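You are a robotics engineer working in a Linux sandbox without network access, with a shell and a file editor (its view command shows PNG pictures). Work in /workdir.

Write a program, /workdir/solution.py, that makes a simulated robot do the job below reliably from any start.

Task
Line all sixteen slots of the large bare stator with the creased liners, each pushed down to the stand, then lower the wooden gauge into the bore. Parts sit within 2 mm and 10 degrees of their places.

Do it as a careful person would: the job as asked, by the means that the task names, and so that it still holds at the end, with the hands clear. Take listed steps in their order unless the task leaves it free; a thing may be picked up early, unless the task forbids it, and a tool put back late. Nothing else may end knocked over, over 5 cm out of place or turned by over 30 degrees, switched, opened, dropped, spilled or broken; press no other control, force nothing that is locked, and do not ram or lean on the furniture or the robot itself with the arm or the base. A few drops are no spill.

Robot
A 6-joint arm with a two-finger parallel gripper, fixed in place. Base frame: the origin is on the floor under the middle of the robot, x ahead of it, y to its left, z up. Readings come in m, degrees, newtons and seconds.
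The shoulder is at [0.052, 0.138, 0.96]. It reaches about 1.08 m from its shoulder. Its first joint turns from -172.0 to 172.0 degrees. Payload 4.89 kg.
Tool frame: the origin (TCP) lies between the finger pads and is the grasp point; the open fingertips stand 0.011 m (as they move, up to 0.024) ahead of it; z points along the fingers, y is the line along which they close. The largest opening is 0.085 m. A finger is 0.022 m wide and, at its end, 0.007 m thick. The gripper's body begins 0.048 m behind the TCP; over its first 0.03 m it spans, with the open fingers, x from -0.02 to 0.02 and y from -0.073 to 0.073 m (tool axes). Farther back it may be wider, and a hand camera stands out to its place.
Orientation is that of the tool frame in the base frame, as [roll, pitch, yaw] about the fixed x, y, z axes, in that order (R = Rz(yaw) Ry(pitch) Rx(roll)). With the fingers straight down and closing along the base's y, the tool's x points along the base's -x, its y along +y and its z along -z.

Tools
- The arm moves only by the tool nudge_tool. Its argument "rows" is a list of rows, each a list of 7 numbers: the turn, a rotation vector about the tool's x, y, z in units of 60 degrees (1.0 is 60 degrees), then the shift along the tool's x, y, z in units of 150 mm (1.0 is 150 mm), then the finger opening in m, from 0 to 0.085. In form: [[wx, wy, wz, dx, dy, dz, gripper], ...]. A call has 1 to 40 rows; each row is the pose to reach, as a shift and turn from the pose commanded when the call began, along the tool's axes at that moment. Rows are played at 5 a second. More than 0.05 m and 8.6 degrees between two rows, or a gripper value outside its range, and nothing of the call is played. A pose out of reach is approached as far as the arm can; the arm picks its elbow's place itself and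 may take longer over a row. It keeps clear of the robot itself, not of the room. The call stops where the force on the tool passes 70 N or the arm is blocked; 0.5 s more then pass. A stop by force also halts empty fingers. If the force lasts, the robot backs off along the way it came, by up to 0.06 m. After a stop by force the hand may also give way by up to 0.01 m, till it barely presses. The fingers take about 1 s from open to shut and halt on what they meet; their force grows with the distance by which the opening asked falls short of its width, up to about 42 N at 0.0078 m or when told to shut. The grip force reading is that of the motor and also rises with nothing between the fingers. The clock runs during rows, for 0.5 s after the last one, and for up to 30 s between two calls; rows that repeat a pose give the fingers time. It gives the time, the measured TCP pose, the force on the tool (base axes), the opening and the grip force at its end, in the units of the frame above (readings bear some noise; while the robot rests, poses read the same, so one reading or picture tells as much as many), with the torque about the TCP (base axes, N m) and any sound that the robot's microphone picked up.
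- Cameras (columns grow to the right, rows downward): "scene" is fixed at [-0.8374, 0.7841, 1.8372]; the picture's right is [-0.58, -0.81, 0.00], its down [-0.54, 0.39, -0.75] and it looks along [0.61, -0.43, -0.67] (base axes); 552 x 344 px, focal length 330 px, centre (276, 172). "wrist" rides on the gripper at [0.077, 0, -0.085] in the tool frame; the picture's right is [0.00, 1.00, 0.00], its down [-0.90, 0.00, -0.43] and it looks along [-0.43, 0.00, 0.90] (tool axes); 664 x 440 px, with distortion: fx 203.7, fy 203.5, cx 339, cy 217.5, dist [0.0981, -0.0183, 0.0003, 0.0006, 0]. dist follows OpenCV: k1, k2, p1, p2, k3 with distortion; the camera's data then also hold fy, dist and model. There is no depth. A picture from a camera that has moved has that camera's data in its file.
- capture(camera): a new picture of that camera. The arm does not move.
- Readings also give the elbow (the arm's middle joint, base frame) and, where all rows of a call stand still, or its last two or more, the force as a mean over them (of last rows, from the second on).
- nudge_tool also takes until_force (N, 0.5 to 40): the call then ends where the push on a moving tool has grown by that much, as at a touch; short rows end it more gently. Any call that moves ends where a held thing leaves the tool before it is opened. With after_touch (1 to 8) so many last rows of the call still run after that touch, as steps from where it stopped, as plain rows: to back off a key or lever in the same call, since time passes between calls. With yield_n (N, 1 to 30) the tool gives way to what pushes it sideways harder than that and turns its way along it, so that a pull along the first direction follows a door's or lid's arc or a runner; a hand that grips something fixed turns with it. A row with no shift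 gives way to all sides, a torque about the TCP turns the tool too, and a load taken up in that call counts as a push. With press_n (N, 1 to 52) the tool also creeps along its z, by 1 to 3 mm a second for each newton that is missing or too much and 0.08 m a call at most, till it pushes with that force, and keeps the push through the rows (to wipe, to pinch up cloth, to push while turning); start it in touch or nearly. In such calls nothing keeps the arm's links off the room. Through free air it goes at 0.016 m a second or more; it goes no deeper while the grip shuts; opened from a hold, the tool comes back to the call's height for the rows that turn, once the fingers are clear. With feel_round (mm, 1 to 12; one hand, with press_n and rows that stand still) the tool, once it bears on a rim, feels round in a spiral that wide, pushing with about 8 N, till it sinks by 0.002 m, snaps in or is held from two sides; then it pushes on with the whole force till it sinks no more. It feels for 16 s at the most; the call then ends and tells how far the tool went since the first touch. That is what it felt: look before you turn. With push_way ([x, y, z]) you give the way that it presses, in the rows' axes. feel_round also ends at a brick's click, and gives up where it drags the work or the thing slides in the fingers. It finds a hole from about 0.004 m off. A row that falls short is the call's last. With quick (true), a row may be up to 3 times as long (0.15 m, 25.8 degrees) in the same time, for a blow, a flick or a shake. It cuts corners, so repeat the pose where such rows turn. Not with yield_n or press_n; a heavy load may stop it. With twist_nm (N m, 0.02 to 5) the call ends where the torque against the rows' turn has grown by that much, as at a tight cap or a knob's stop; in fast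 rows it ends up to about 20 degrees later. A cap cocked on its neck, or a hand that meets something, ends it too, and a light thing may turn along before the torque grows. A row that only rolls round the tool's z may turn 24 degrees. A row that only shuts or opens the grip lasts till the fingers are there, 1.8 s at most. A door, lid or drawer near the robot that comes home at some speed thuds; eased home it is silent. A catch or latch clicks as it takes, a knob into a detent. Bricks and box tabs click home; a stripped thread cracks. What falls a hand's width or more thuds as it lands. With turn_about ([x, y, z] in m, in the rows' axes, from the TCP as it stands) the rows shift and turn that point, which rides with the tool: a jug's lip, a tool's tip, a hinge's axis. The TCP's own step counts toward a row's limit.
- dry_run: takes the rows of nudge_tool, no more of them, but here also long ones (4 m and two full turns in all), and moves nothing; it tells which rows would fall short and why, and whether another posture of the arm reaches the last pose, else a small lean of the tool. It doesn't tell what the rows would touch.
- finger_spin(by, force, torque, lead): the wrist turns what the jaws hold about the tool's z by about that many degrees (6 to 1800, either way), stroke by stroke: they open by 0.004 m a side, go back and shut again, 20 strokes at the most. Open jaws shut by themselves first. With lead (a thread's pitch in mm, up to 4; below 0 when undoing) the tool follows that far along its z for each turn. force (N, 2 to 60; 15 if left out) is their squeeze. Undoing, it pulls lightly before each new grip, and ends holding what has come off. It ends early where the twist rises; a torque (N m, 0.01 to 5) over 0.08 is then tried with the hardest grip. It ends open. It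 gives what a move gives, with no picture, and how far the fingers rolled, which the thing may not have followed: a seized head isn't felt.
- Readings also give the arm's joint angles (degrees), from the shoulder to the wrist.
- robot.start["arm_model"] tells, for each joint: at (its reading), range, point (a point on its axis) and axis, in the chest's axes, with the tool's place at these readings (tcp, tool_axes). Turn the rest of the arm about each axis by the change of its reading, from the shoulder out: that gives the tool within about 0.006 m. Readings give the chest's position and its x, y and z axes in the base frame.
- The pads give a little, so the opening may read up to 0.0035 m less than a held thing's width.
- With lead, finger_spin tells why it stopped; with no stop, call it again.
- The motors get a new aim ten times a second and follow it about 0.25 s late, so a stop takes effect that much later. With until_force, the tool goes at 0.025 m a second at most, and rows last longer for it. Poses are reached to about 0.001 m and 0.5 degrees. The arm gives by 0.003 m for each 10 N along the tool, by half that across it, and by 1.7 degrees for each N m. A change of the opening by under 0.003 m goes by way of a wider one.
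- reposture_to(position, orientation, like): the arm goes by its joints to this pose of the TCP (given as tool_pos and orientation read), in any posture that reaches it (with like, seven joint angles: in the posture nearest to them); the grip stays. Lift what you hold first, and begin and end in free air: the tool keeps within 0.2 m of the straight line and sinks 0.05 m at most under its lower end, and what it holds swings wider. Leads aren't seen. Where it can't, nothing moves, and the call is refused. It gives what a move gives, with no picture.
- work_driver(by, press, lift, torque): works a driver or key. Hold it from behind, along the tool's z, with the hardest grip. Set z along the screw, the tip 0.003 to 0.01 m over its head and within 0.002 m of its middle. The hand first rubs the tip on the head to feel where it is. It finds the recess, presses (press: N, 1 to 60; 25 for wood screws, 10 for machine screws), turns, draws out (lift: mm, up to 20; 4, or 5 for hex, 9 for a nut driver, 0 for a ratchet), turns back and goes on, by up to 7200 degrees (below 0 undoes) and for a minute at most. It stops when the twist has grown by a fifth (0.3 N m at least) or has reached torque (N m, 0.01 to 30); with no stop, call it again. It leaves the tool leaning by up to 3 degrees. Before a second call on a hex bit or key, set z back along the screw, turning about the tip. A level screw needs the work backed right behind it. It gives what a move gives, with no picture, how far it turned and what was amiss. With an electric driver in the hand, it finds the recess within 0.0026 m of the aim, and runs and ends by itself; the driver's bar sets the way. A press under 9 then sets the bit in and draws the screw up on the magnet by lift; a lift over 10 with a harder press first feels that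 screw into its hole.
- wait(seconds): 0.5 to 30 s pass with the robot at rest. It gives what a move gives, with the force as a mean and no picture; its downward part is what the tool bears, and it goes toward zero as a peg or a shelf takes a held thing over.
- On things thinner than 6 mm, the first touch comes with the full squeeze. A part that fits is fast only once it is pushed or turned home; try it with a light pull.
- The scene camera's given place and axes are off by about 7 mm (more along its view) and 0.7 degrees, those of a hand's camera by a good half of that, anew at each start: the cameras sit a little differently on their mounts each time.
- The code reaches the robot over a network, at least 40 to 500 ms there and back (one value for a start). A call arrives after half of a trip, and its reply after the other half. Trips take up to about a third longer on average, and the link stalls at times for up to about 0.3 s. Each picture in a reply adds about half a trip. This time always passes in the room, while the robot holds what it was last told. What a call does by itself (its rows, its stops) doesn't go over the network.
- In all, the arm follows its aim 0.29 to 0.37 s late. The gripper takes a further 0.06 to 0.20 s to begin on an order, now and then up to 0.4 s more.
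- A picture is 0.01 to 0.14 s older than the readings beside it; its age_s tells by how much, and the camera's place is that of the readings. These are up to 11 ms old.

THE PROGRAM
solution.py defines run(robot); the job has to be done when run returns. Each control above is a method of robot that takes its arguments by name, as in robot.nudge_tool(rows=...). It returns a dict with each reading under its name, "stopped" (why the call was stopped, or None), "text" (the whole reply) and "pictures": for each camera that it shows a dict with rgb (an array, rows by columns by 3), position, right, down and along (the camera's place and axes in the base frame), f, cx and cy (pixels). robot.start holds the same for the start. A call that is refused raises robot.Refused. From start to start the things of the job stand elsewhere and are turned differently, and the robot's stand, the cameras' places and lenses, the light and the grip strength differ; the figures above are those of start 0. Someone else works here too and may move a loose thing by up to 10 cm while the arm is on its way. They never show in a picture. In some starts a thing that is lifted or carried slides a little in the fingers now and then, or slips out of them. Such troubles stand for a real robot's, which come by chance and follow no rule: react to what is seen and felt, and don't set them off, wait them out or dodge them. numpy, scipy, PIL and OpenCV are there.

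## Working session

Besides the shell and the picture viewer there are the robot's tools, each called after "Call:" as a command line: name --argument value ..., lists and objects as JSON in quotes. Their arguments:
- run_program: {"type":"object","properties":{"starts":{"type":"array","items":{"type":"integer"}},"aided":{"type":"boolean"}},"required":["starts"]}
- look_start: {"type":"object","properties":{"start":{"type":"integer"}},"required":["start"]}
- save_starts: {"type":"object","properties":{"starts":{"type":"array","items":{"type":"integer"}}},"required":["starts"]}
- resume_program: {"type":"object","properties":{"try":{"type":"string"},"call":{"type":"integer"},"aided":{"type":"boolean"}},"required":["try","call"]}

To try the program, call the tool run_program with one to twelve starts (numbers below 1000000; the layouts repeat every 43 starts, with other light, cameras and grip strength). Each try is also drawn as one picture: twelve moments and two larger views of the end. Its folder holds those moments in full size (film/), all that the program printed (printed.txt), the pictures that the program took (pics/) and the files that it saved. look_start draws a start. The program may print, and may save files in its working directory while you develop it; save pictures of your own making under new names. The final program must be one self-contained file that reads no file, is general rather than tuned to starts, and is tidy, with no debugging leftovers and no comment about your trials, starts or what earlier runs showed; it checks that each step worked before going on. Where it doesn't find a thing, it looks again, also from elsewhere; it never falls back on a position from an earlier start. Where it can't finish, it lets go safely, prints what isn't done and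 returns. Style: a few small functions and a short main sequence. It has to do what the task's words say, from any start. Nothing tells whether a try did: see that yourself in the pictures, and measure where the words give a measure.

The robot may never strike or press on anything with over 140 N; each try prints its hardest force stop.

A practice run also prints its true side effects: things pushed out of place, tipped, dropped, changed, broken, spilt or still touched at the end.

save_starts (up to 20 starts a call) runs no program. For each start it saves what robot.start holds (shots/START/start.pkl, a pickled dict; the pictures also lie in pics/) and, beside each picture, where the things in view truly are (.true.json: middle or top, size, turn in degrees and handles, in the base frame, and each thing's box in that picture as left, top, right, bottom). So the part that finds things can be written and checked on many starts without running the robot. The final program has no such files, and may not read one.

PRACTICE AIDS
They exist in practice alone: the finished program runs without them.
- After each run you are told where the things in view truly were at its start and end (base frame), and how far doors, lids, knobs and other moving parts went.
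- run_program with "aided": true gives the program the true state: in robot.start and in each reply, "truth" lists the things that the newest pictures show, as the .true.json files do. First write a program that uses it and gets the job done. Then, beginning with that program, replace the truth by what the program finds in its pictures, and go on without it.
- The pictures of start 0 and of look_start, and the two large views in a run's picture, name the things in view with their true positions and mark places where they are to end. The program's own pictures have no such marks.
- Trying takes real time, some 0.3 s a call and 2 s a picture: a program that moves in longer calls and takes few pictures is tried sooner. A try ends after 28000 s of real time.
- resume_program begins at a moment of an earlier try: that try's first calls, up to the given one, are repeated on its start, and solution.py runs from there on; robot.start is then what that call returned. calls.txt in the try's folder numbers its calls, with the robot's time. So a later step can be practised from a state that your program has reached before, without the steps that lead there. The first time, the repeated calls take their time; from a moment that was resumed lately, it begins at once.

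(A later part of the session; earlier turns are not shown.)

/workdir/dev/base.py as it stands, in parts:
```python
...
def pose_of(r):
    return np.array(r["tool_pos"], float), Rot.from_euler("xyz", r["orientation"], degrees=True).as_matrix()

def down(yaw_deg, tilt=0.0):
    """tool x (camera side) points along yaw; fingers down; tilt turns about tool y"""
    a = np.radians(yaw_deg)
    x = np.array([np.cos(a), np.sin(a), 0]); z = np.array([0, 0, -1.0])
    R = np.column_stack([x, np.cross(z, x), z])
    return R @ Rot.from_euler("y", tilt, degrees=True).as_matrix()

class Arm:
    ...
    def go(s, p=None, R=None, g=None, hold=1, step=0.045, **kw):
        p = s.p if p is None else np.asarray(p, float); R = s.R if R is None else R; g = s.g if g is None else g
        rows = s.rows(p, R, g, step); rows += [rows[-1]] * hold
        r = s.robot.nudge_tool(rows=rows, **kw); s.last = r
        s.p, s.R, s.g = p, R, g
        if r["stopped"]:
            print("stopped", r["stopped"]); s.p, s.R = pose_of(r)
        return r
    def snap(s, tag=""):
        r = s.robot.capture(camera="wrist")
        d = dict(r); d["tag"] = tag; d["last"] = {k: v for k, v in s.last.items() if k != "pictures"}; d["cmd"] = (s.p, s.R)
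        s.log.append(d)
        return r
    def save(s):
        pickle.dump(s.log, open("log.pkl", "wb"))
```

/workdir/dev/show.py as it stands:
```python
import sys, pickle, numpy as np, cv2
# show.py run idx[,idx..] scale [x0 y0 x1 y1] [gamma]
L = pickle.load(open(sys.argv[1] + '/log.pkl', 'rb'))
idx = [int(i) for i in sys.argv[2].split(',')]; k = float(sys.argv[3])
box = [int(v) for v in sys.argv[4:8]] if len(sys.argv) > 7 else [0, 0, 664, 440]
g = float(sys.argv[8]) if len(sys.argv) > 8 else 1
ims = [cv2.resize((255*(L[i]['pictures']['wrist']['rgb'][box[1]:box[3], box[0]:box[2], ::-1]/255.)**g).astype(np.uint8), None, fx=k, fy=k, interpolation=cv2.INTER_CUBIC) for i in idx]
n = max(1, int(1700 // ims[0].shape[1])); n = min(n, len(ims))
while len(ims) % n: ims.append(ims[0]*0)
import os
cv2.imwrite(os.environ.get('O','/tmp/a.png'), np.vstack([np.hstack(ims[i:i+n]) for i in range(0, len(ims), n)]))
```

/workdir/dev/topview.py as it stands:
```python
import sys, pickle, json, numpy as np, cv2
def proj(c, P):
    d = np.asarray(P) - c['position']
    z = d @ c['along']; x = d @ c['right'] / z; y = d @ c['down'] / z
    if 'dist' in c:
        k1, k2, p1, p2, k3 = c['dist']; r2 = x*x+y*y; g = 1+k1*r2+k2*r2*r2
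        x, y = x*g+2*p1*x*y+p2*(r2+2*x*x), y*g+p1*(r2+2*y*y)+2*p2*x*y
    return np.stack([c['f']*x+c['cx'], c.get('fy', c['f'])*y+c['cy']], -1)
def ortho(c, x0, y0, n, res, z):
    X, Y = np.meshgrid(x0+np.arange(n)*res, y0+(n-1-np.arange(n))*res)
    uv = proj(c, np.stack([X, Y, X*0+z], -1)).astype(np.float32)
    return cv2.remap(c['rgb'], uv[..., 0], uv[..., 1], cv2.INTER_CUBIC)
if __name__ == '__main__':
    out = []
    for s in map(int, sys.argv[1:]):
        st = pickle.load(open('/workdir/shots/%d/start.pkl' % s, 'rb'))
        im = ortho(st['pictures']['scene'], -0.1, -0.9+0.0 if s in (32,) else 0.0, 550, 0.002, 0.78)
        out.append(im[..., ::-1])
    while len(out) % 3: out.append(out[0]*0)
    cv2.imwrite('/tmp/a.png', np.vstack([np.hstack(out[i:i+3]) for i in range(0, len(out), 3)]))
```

View /tmp/a.png

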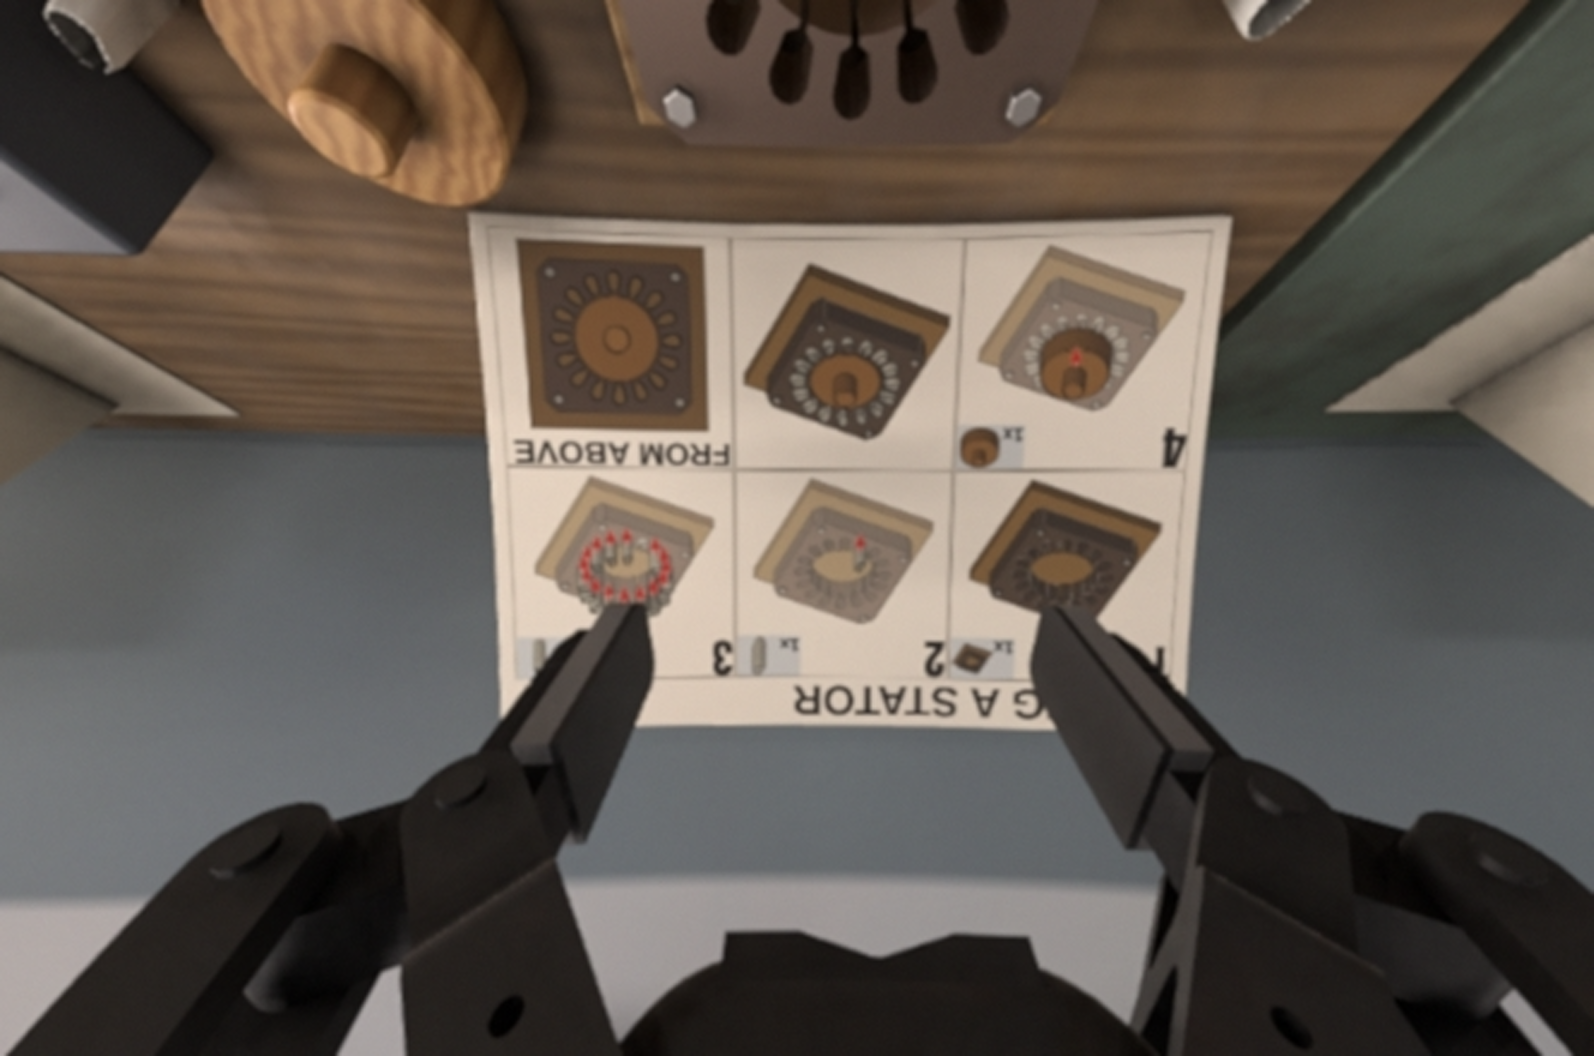

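View /tmp/b.png

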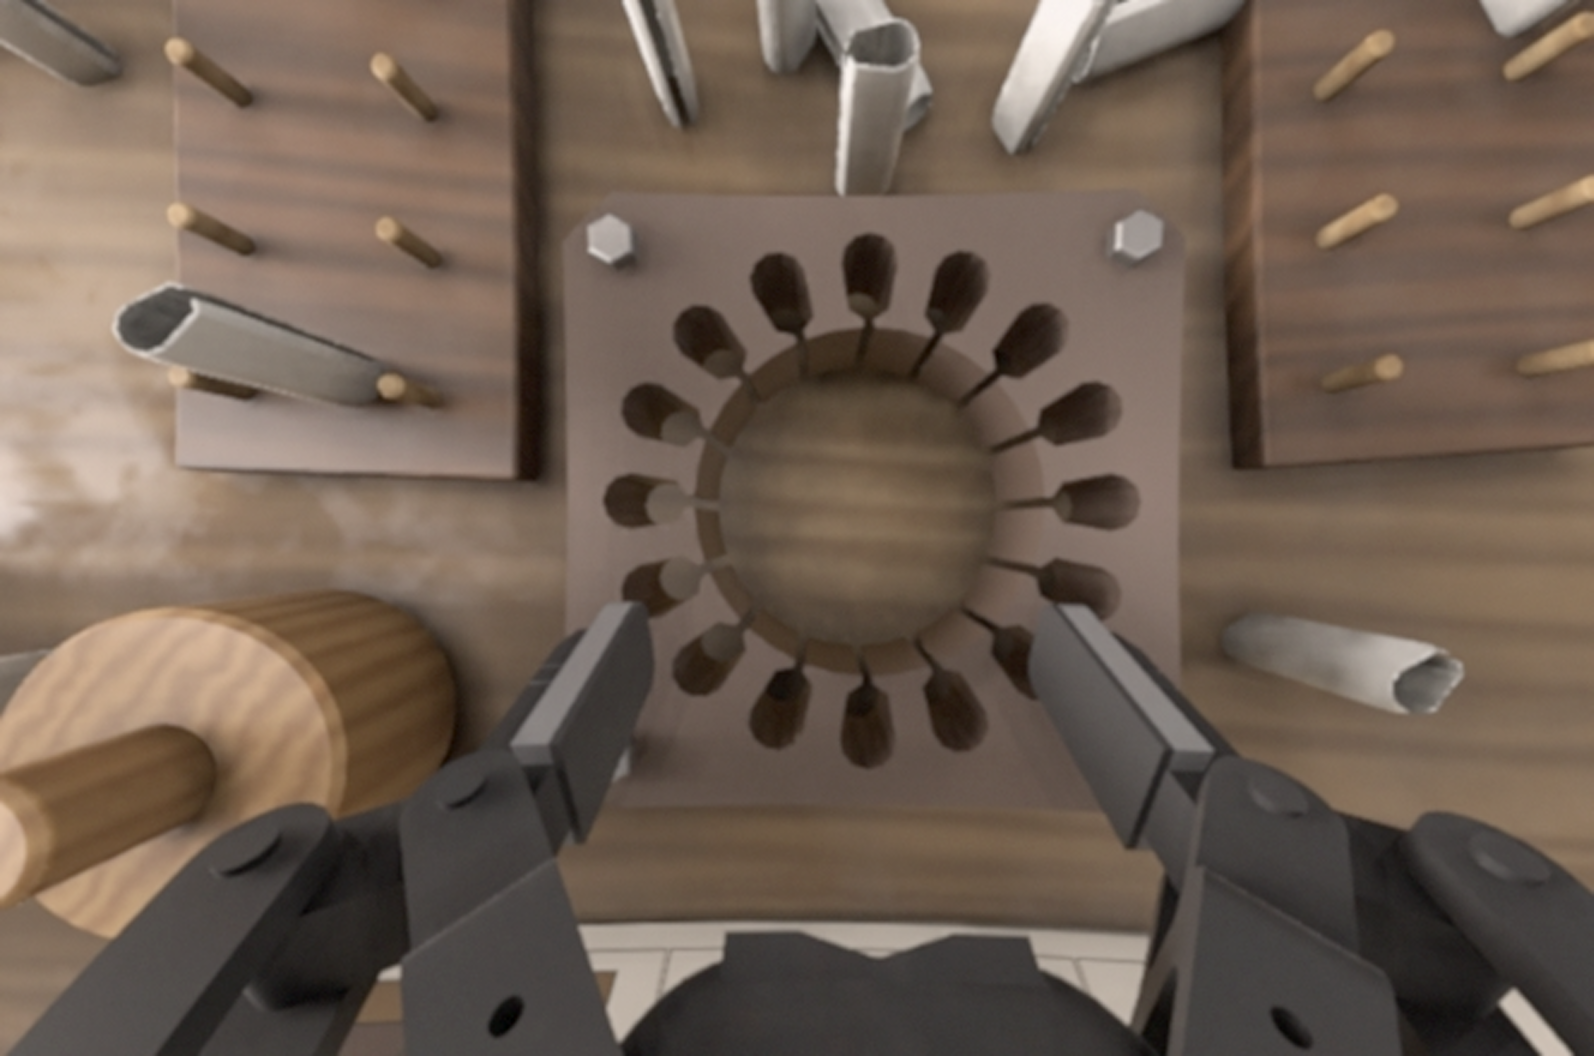

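View /tmp/c.png

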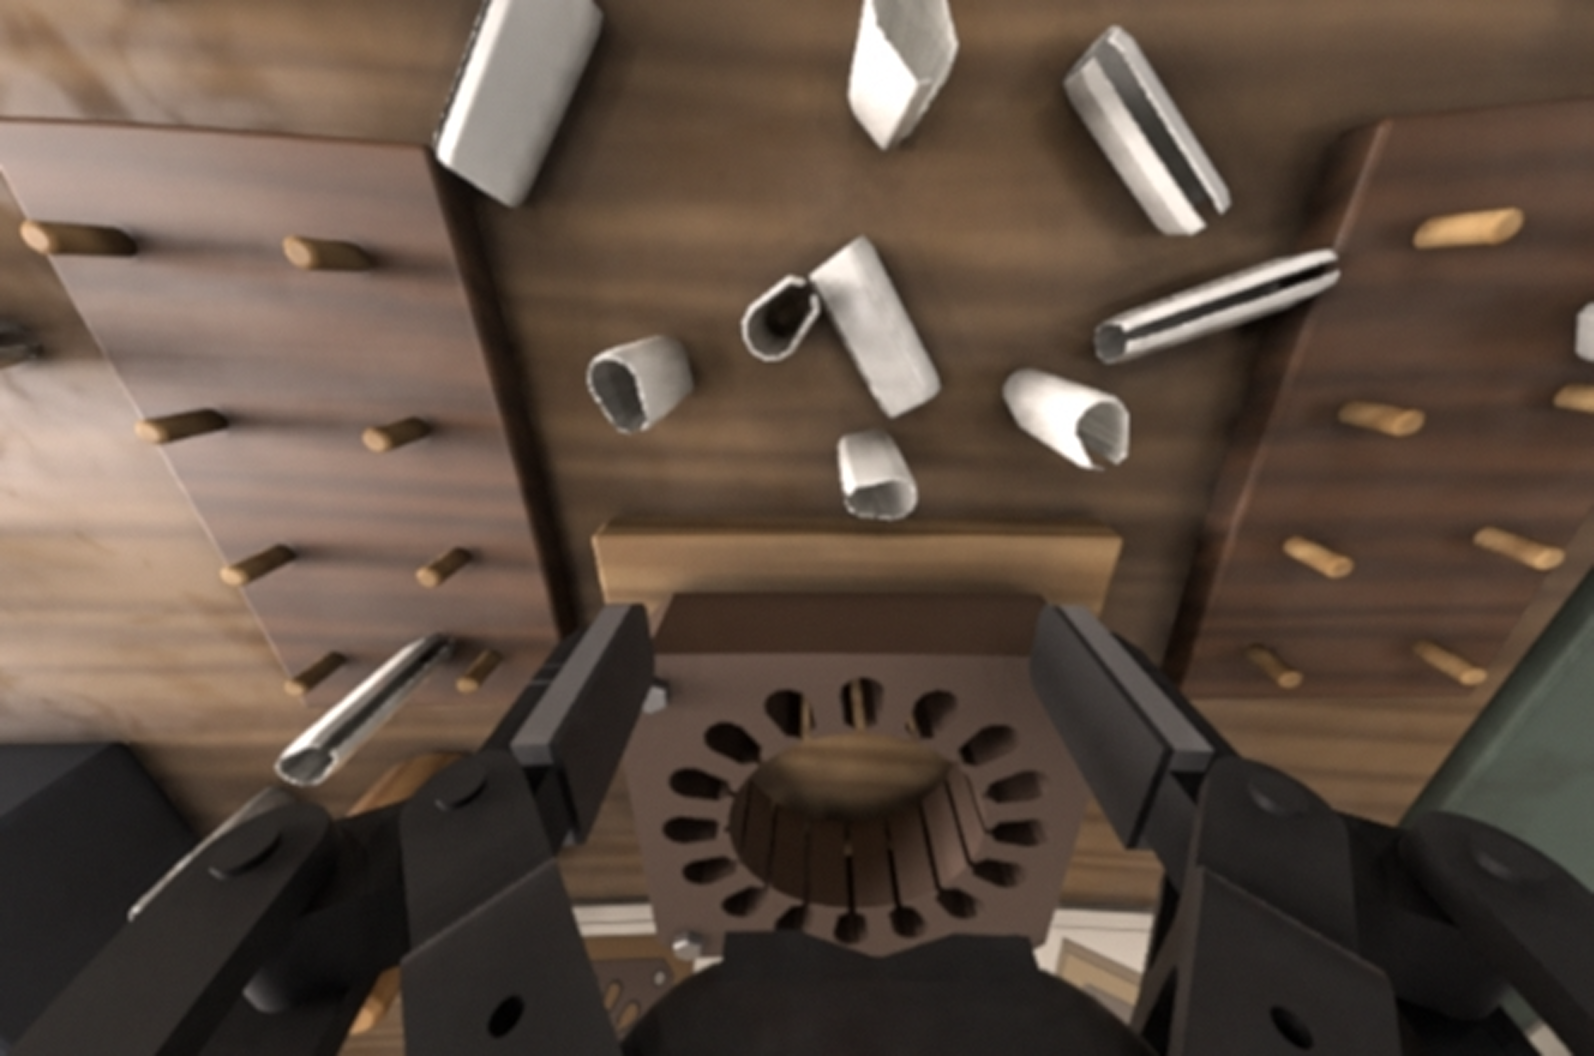

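```bash
cd /workdir; cat > /tmp/o.py <<'EOF'
import sys; sys.path.insert(0,'dev')
from topview import *
L = pickle.load(open('runs/006_start26/log.pkl', 'rb'))
C=[l['pictures']['wrist'] for l in L]
def o(i,cx,cy,z,half=0.02,res=0.0001):
    n=int(2*half/res); im=ortho(C[i],cx-half,cy-half,n,res,z)
    return (255*(im[...,::-1]/255.)**0.8).astype(np.uint8)
r1=np.hstack([o(7,0.235,0.479,0.79),o(8,0.235,0.479,0.79),o(9,0.412,0.324,0.79),o(10,0.412,0.324,0.79)])
r2=np.hstack([o(11,0.412,0.324,0.79),o(8,0.248,0.529,0.79),o(8,0.275,0.463,0.79),o(8,0.198,0.554,0.79)])
r3=np.hstack([o(5,0.334,0.61,0.80,0.08,0.0002),o(4,0.334,0.61,0.80,0.08,0.0002)])
cv2.imwrite('/tmp/a.png',np.vstack([r1,r2,r3]))
EOF
python3 /tmp/o.py; O=/tmp/b.png python3 dev/show.py runs/006_start26 8,10,11,12 1.27
```

```text
(no output)
```

View /tmp/a.png

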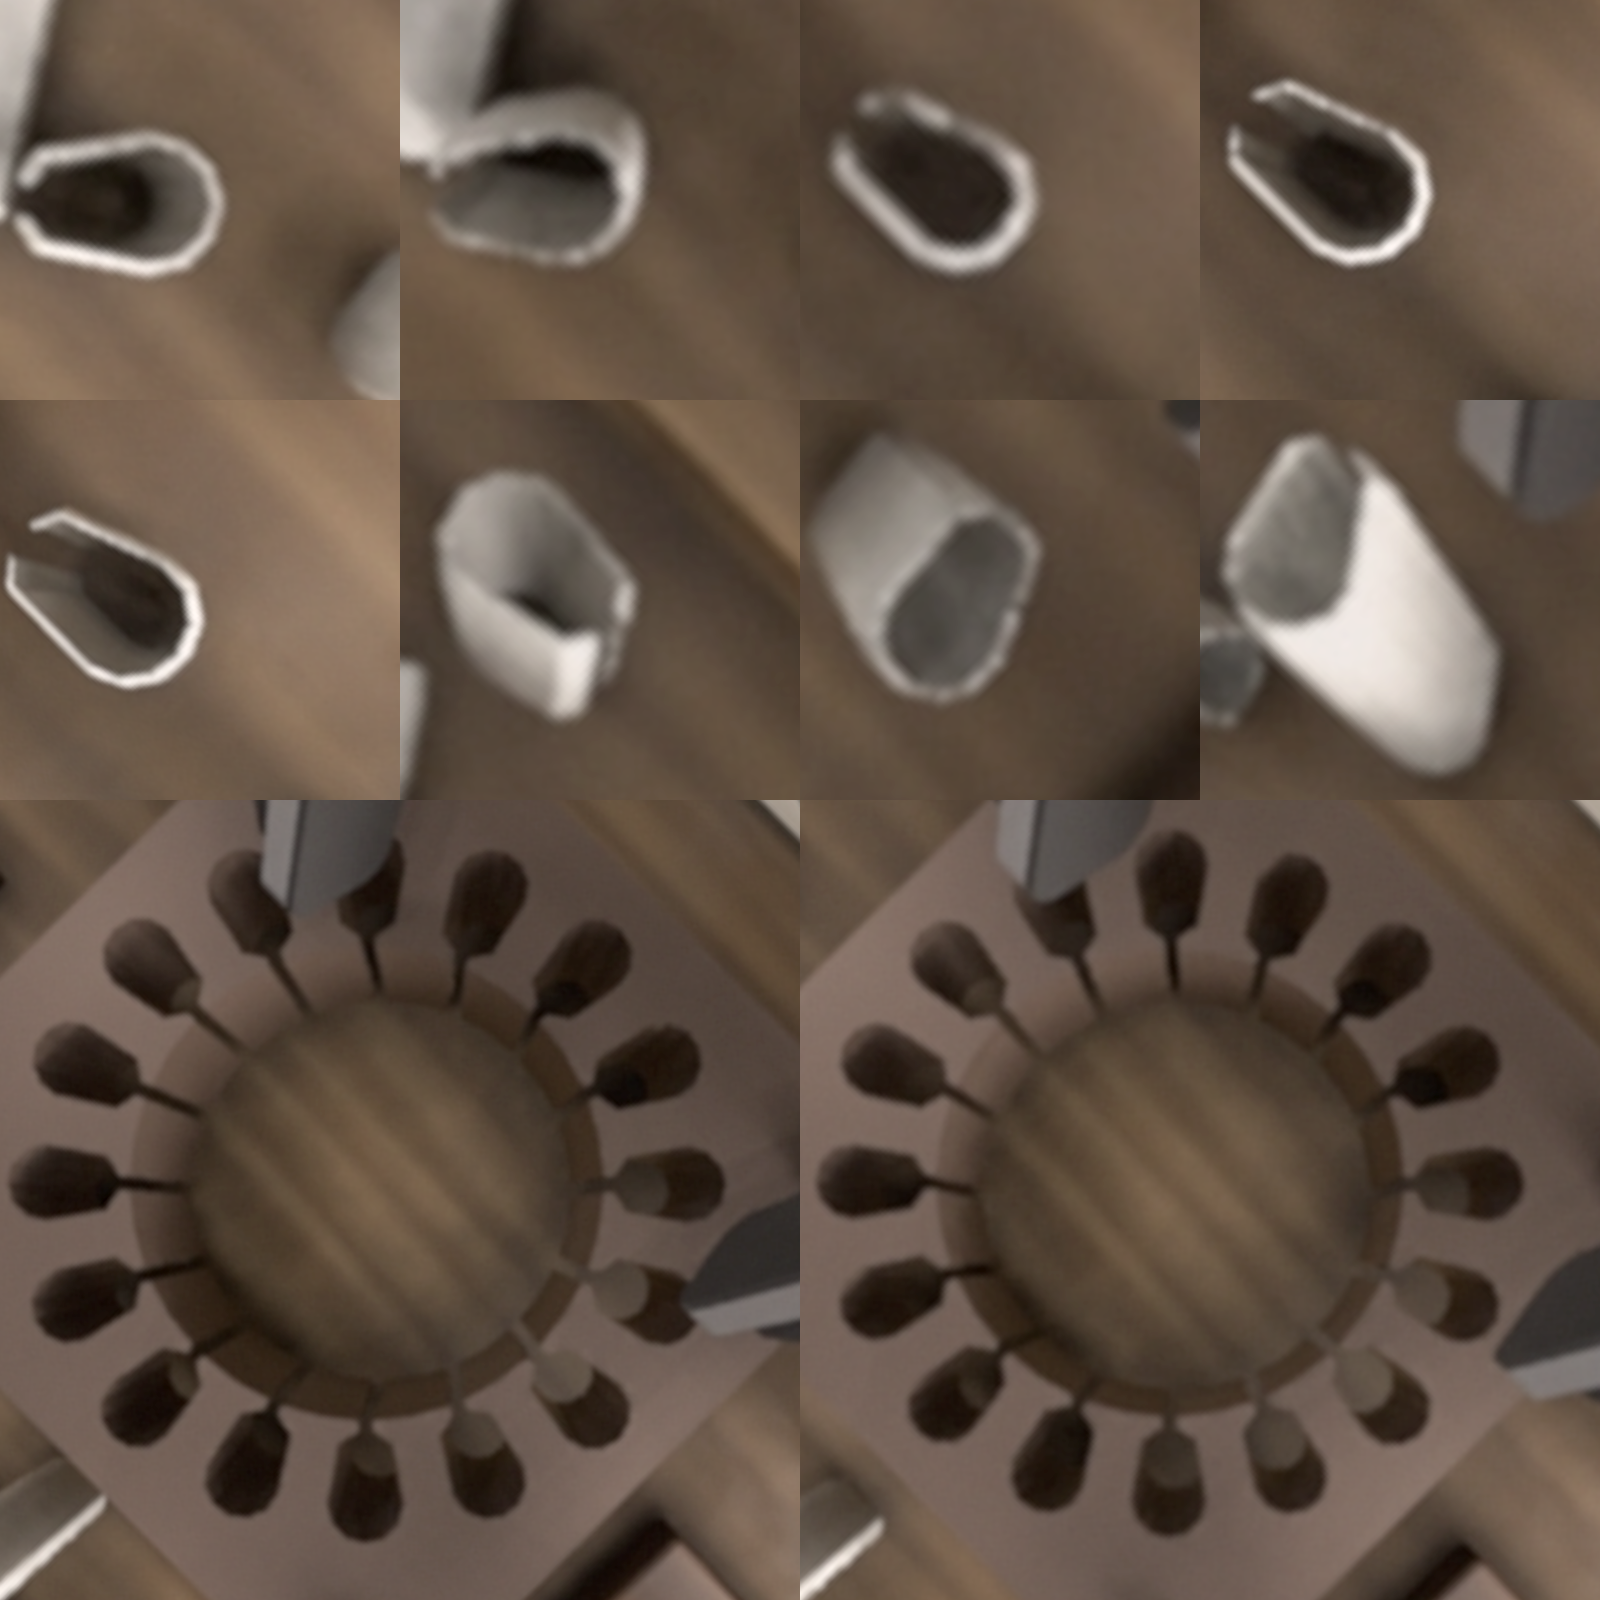

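View /tmp/b.png

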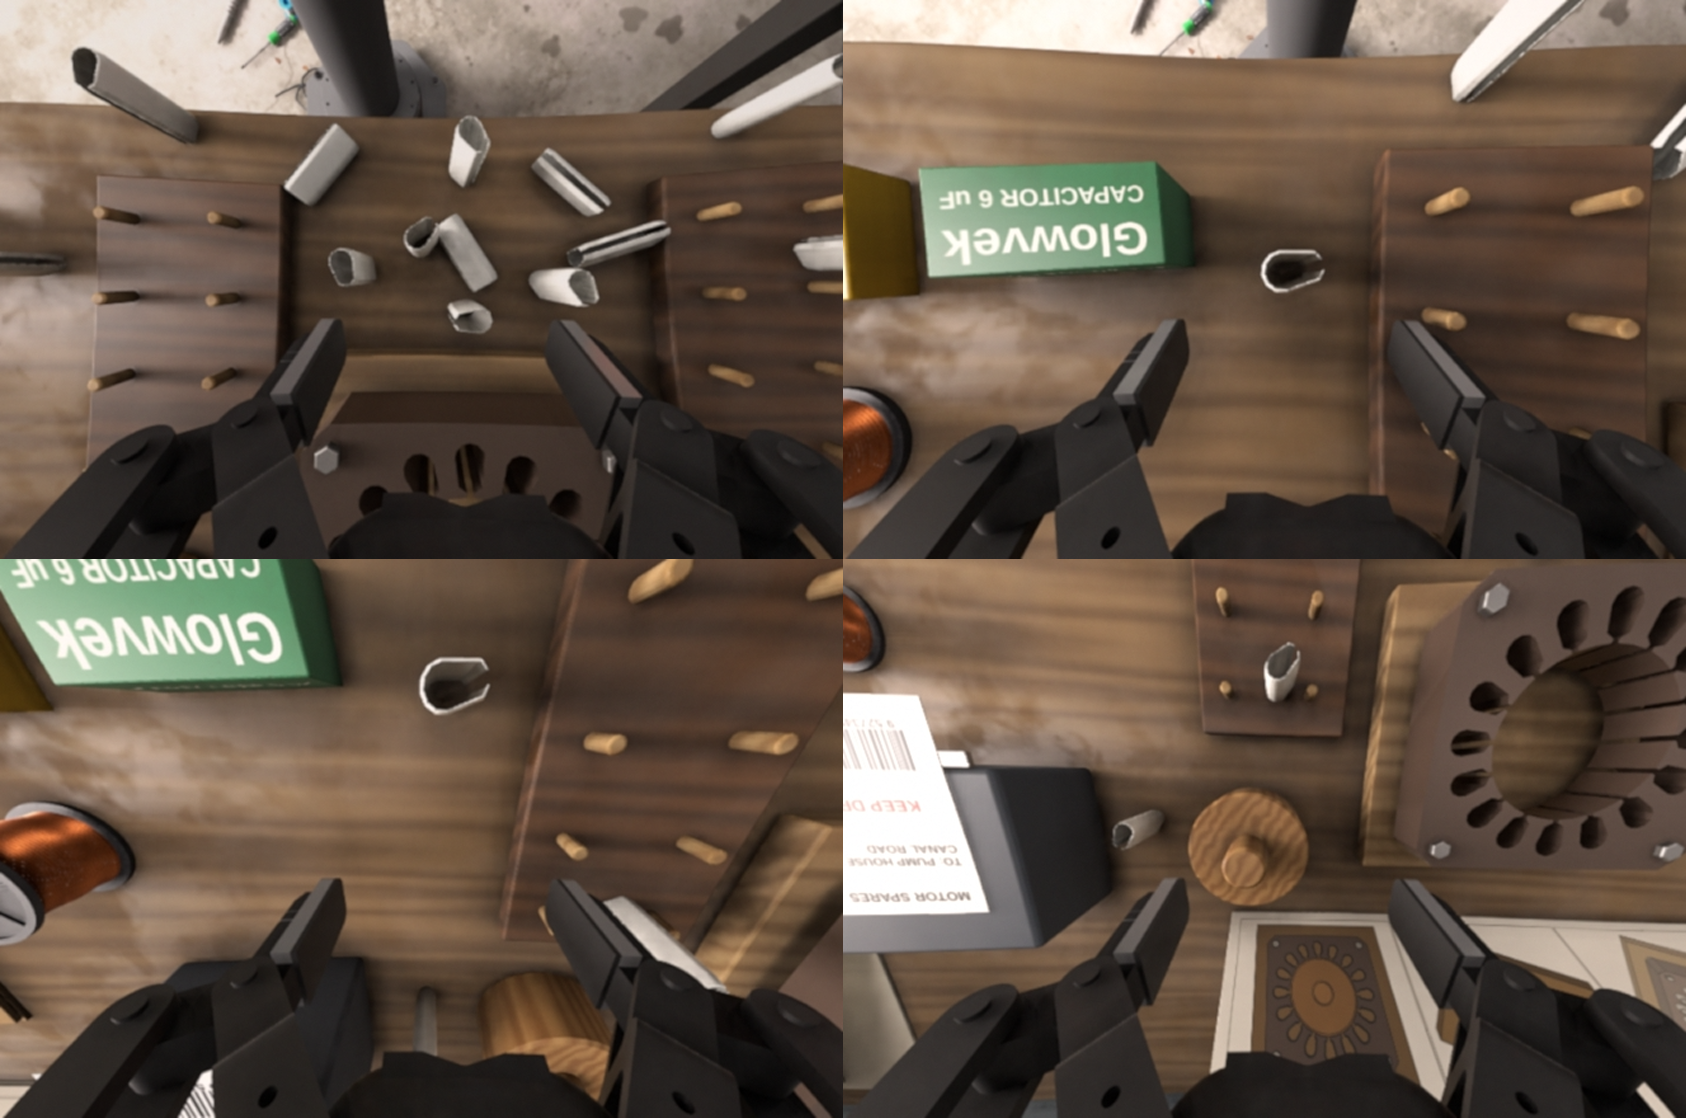

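```bash
cd /workdir; python3 - <<'EOF'
import pickle,cv2,numpy as np
out=[]
for s in range(45):
    st=pickle.load(open('shots/%d/start.pkl'%s,'rb'))
    g=cv2.cvtColor(st['pictures']['wrist']['rgb'],cv2.COLOR_RGB2GRAY).astype(np.float32)
    a=np.hypot(cv2.Sobel(g,5,1,0),cv2.Sobel(g,5,0,1)); gb=cv2.GaussianBlur(g,(0,0),1.5); b=np.hypot(cv2.Sobel(gb,5,1,0),cv2.Sobel(gb,5,0,1))
    n=np.median(np.abs(g-cv2.blur(g,(3,3)))[400:,300:380])
    out.append('%d: %.2f n%.1f m%d'%(s,np.percentile(a,99.5)/np.percentile(b,99.5),n,g.mean()))
print(' | '.join(out))
EOF
cat dev/base.py > solution.py; cat >> solution.py <<'EOF'

CAM = np.array([0.077, 0, -0.085])
def run(robot):
    a = Arm(robot)
    z = np.array([0, 0, 1.0])
    def at(p, yaw, tilt, tag):
        R = down(yaw, tilt)
        r = a.go(p, R, hold=2)
        if "out of reach" in r["text"]:
            print(tag, r["text"]); a.p, a.R = pose_of(r)
        r = a.snap(tag); m, M = pose_of(a.last)
        print(tag, np.round((m - a.p) * 1000, 1), np.round(Rot.from_matrix(M @ a.R.T).as_rotvec(degrees=True), 2), [(t["name"], t["centre"], t["yaw"]) for t in r["truth"] if "stator" in t["name"]])
        return r
    L = np.array([t["centre"] for t in robot.start["truth"] if "slot liner" in t["name"]]).mean(0)
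    az = np.degrees(np.arctan2(L[1], L[0] - 0.06)); u = np.array([np.cos(np.radians(az)), np.sin(np.radians(az)), 0])
    a.go(L * [1, 1, 0] + 1.03 * z, down(az - 180, 0))
    r = at(L * [1, 1, 0] + 0.12 * u + 1.0 * z, az - 180, -20, "find")
    S = np.array([t["centre"] for t in r["truth"] if "stator" in t["name"]][0]); S[2] = 0.80
    for yaw, tilt, h, off in [(0, 0, 0.10, 0), (0, 0, 0.05, 0.03), (0, 20, 0.06, 0.02), (0, -20, 0.07, 0.02), (75, 0, 0.06, 0.04), (150, 0, 0.06, 0.04), (150, 25, 0.05, 0.02), (150, 25, 0.035, 0.0), (75, 20, 0.06, 0.02), (-75, 20, 0.05, 0.02), (-75, 0, 0.05, 0.05), (-150, 0, 0.05, 0.05), (-150, 25, 0.04, 0.02), (-150, 10, 0.035, 0.06)]:
        y = az - 180 + yaw
        R = down(y, 0)
        if abs(((np.degrees(np.arctan2(a.R[1,0], a.R[0,0])) - y) + 180) % 360 - 180) > 100: a.go(S + 0.07 * z, down(az - 180))
        at(S - off * R[:, 0] + h * z, y, tilt, "stator")
    # small corrections
    at(S + 0.05 * z, az - 180, 0, "c")
    goal = a.p.copy()
    for k in range(6):
        m, M = pose_of(a.last)
        a.go(a.p + (goal - m), hold=1)
        print("corr", np.round((pose_of(a.last)[0] - goal) * 1000, 1), a.last["orientation"], np.round((a.p - goal) * 1000, 1))
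    for k in range(8):
        a.go(a.p + [0.0003, 0, 0], hold=0)
        print("step", np.round((pose_of(a.last)[0] - goal) * 1000, 1), a.last["orientation"], np.round((a.p - goal) * 1000, 1))
    for k in range(4):
        a.go(hold=1)
        print("stay", np.round((pose_of(a.last)[0] - goal) * 1000, 1), a.last["orientation"], np.round((a.p - goal) * 1000, 1), a.last["contact_force"])
    for k in range(8):
        a.go(a.p + [0, 0, -0.003], hold=0)
        print("down", np.round((pose_of(a.last)[0] - goal) * 1000, 1), a.last["orientation"], np.round((a.p - goal) * 1000, 1))
    for g in (0.05, 0.03, 0.022, 0.014, 0.0):
        a.go(S + 0.08 * z, g=g, hold=5); a.snap("g"); print(g, a.last["gripper_width"], a.last["gripper_force"])
    a.save()
EOF
```

```text
0: 1.84 n0.4 m119 | 1: 1.86 n0.4 m111 | 2: 1.67 n0.4 m90 | 3: 1.73 n0.4 m97 | 4: 1.78 n0.4 m95 | 5: 1.81 n0.4 m94 | 6: 1.70 n0.4 m103 | 7: 1.66 n0.4 m94 | 8: 1.80 n0.4 m103 | 9: 1.87 n0.4 m112 | 10: 1.95 n0.4 m103 | 11: 1.94 n0.4 m111 | 12: 1.83 n0.4 m91 | 13: 1.62 n0.4 m97 | 14: 2.01 n0.4 m106 | 15: 1.70 n0.4 m115 | 16: 1.79 n0.4 m98 | 17: 1.73 n0.4 m85 | 18: 1.73 n0.4 m78 | 19: 1.87 n0.4 m130 | 20: 1.93 n0.7 m120 | 21: 1.48 n0.4 m95 | 22: 1.81 n0.7 m96 | 23: 1.62 n0.4 m79 | 24: 1.91 n0.4 m130 | 25: 1.70 n0.4 m87 | 26: 1.60 n0.4 m101 | 27: 1.73 n0.4 m92 | 28: 1.97 n0.4 m111 | 29: 1.99 n0.4 m93 | 30: 1.55 n0.4 m120 | 31: 1.91 n0.4 m120 | 32: 1.99 n0.4 m97 | 33: 1.59 n0.4 m100 | 34: 1.64 n0.4 m111 | 35: 1.79 n0.4 m103 | 36: 1.72 n0.4 m103 | 37: 1.78 n0.4 m104 | 38: 1.69 n0.4 m116 | 39: 1.49 n0.7 m116 | 40: 2.04 n0.4 m85 | 41: 1.77 n0.4 m109 | 42: 1.64 n0.4 m114 | 43: 1.69 n0.4 m98 | 44: 1.50 n0.4 m108
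```

Call:
run_program --starts '[20,32,27]' --aided true

```text
start 20: the program crashed; ended at 4 s after 3 calls; force stops 0; side effects: none; picture: runs/007_start20/film.png
truly, at the start (base frame, m): creased slot liner middle [0.225, 0.549, 0.765], turned 72.0 degrees; creased slot liner middle [0.305, 0.532, 0.765], turned -71.0 degrees; creased slot liner middle [0.355, 0.801, 0.746], turned 153.0 degrees; creased slot liner middle [0.277, 0.487, 0.765], turned -175.0 degrees; creased slot liner middle [0.191, 0.731, 0.779], turned 40.0 degrees; creased slot liner middle [0.341, 0.411, 0.765], turned -114.0 degrees; creased slot liner middle [0.158, 0.627, 0.765], turned -46.0 degrees; creased slot liner middle [0.106, 0.664, 0.765], turned -157.0 degrees; creased slot liner middle [0.598, 0.539, 0.746], turned -37.0 degrees; creased slot liner middle [0.448, 0.311, 0.765], turned 23.0 degrees; creased slot liner middle [0.444, 0.395, 0.779], turned -35.0 degrees; creased slot liner middle [0.58, 0.456, 0.765], turned 11.0 degrees; creased slot liner middle [0.249, 0.584, 0.765], turned -111.0 degrees; creased slot liner middle [0.273, 0.56, 0.765], turned 27.0 degrees; creased slot liner middle [0.564, 0.419, 0.765], turned 108.0 degrees; creased slot liner middle [0.637, 0.508, 0.765], turned -119.0 degrees
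truly, at the end (base frame, m): creased slot liner middle [0.225, 0.549, 0.765], turned 72.0 degrees; creased slot liner middle [0.305, 0.532, 0.765], turned -71.0 degrees; creased slot liner middle [0.355, 0.801, 0.746], turned 153.0 degrees; creased slot liner middle [0.277, 0.487, 0.765], turned -175.0 degrees; creased slot liner middle [0.191, 0.731, 0.779], turned 40.0 degrees; creased slot liner middle [0.341, 0.411, 0.765], turned -114.0 degrees; creased slot liner middle [0.158, 0.627, 0.765], turned -46.0 degrees; creased slot liner middle [0.106, 0.664, 0.765], turned -157.0 degrees; creased slot liner middle [0.598, 0.539, 0.746], turned -37.0 degrees; creased slot liner middle [0.448, 0.311, 0.765], turned 23.0 degrees; creased slot liner middle [0.444, 0.395, 0.779], turned -35.0 degrees; creased slot liner middle [0.58, 0.456, 0.765], turned 11.0 degrees; creased slot liner middle [0.249, 0.584, 0.765], turned -111.0 degrees; creased slot liner middle [0.273, 0.56, 0.765], turned 27.0 degrees; creased slot liner middle [0.564, 0.419, 0.765], turned 108.0 degrees; creased slot liner middle [0.637, 0.508, 0.765], turned -119.0 degrees
find [ 0.2 -0.2  0.4] [-0.08  0.26  0.06] []
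Traceback (most recent call last):
  File "solution.py", line 54, in run
    S = np.array([t["centre"] for t in r["truth"] if "stator" in t["name"]][0]); S[2] = 0.80
                 ~~~~~~~~~~~~~~~~~~~~~~~~~~~~~~~~~~~~~~~~~~~~~~~~~~~~~~~~~~^^^
IndexError: list index out of range

start 32: the program crashed; ended at 5 s after 3 calls; force stops 0; side effects: none; picture: runs/007_start32/film.png
truly, at the start (base frame, m): creased slot liner middle [0.647, -0.147, 0.765], turned 93.0 degrees; creased slot liner middle [0.588, -0.119, 0.765], turned -77.0 degrees; creased slot liner middle [0.476, -0.374, 0.765], turned 115.0 degrees; creased slot liner middle [0.689, -0.21, 0.765], turned -113.0 degrees; creased slot liner middle [0.656, -0.233, 0.779], turned -96.0 degrees; creased slot liner middle [0.426, -0.31, 0.765], turned 166.0 degrees; creased slot liner middle [0.429, -0.402, 0.765], turned 119.0 degrees; creased slot liner middle [0.478, -0.257, 0.765], turned -108.0 degrees; creased slot liner middle [0.349, -0.461, 0.779], turned -82.0 degrees; creased slot liner middle [0.449, -0.543, 0.779], turned 61.0 degrees; creased slot liner middle [0.482, -0.329, 0.765], turned -28.0 degrees; creased slot liner middle [0.304, -0.584, 0.765], turned 1.0 degrees; creased slot liner middle [0.343, -0.605, 0.765], turned -154.0 degrees; creased slot liner middle [0.234, -0.483, 0.765], turned -31.0 degrees; creased slot liner middle [0.288, -0.459, 0.779], turned 46.0 degrees; creased slot liner middle [0.414, -0.603, 0.746], turned -30.0 degrees
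truly, at the end (base frame, m): creased slot liner middle [0.647, -0.147, 0.765], turned 93.0 degrees; creased slot liner middle [0.588, -0.119, 0.765], turned -77.0 degrees; creased slot liner middle [0.476, -0.374, 0.765], turned 115.0 degrees; creased slot liner middle [0.689, -0.21, 0.765], turned -113.0 degrees; creased slot liner middle [0.656, -0.233, 0.779], turned -96.0 degrees; creased slot liner middle [0.426, -0.31, 0.765], turned 166.0 degrees; creased slot liner middle [0.429, -0.402, 0.765], turned 119.0 degrees; creased slot liner middle [0.478, -0.257, 0.765], turned -108.0 degrees; creased slot liner middle [0.349, -0.461, 0.779], turned -82.0 degrees; creased slot liner middle [0.449, -0.543, 0.779], turned 61.0 degrees; creased slot liner middle [0.482, -0.329, 0.765], turned -28.0 degrees; creased slot liner middle [0.304, -0.584, 0.765], turned 1.0 degrees; creased slot liner middle [0.343, -0.605, 0.765], turned -154.0 degrees; creased slot liner middle [0.234, -0.483, 0.765], turned -31.0 degrees; creased slot liner middle [0.288, -0.459, 0.779], turned 46.0 degrees; creased slot liner middle [0.414, -0.603, 0.746], turned -30.0 degrees
find [-0.3  0.7  0.4] [ 0.    0.14 -0.13] []
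Traceback (most recent call last):
  File "solution.py", line 54, in run
    S = np.array([t["centre"] for t in r["truth"] if "stator" in t["name"]][0]); S[2] = 0.80
                 ~~~~~~~~~~~~~~~~~~~~~~~~~~~~~~~~~~~~~~~~~~~~~~~~~~~~~~~~~~^^^
IndexError: list index out of range

start 27: the program crashed; ended at 5 s after 3 calls; force stops 0; side effects: none; picture: runs/007_start27/film.png
truly, at the start (base frame, m): creased slot liner middle [0.131, 0.807, 0.765], turned -110.0 degrees; creased slot liner middle [0.159, 0.698, 0.779], turned 19.0 degrees; creased slot liner middle [-0.008, 0.614, 0.765], turned -103.0 degrees; creased slot liner middle [-0.013, 0.674, 0.765], turned -103.0 degrees; creased slot liner middle [0.036, 0.574, 0.765], turned 168.0 degrees; creased slot liner middle [0.25, 0.765, 0.765], turned -117.0 degrees; creased slot liner middle [0.256, 0.473, 0.765], turned -33.0 degrees; creased slot liner middle [0.094, 0.532, 0.765], turned -68.0 degrees; creased slot liner middle [0.408, 0.706, 0.765], turned -74.0 degrees; creased slot liner middle [0.274, 0.337, 0.765], turned -9.0 degrees; creased slot liner middle [0.4, 0.495, 0.779], turned -112.0 degrees; creased slot liner middle [0.2, 0.422, 0.765], turned 116.0 degrees; creased slot liner middle [0.349, 0.426, 0.779], turned 26.0 degrees; creased slot liner middle [0.324, 0.5, 0.765], turned 54.0 degrees; creased slot liner middle [0.442, 0.426, 0.765], turned 97.0 degrees; creased slot liner middle [0.469, 0.372, 0.765], turned 133.0 degrees
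truly, at the end (base frame, m): creased slot liner middle [0.131, 0.807, 0.765], turned -110.0 degrees; creased slot liner middle [0.159, 0.698, 0.779], turned 19.0 degrees; creased slot liner middle [-0.008, 0.614, 0.765], turned -103.0 degrees; creased slot liner middle [-0.013, 0.674, 0.765], turned -103.0 degrees; creased slot liner middle [0.036, 0.574, 0.765], turned 168.0 degrees; creased slot liner middle [0.25, 0.765, 0.765], turned -117.0 degrees; creased slot liner middle [0.256, 0.473, 0.765], turned -33.0 degrees; creased slot liner middle [0.094, 0.532, 0.765], turned -68.0 degrees; creased slot liner middle [0.408, 0.706, 0.765], turned -74.0 degrees; creased slot liner middle [0.274, 0.337, 0.765], turned -9.0 degrees; creased slot liner middle [0.4, 0.495, 0.779], turned -112.0 degrees; creased slot liner middle [0.2, 0.422, 0.765], turned 116.0 degrees; creased slot liner middle [0.349, 0.426, 0.779], turned 26.0 degrees; creased slot liner middle [0.324, 0.5, 0.765], turned 54.0 degrees; creased slot liner middle [0.442, 0.426, 0.765], turned 97.0 degrees; creased slot liner middle [0.469, 0.372, 0.765], turned 133.0 degrees
find [-0.2  0.3 -0.4] [ 0.1  -0.03 -0.12] []
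Traceback (most recent call last):
  File "solution.py", line 54, in run
    S = np.array([t["centre"] for t in r["truth"] if "stator" in t["name"]][0]); S[2] = 0.80
                 ~~~~~~~~~~~~~~~~~~~~~~~~~~~~~~~~~~~~~~~~~~~~~~~~~~~~~~~~~~^^^
IndexError: list index out of range
```

```bash
cd /workdir; ls runs
```

```text
002_start1
005_start0
006_start26
007_start20
007_start27
007_start32
```

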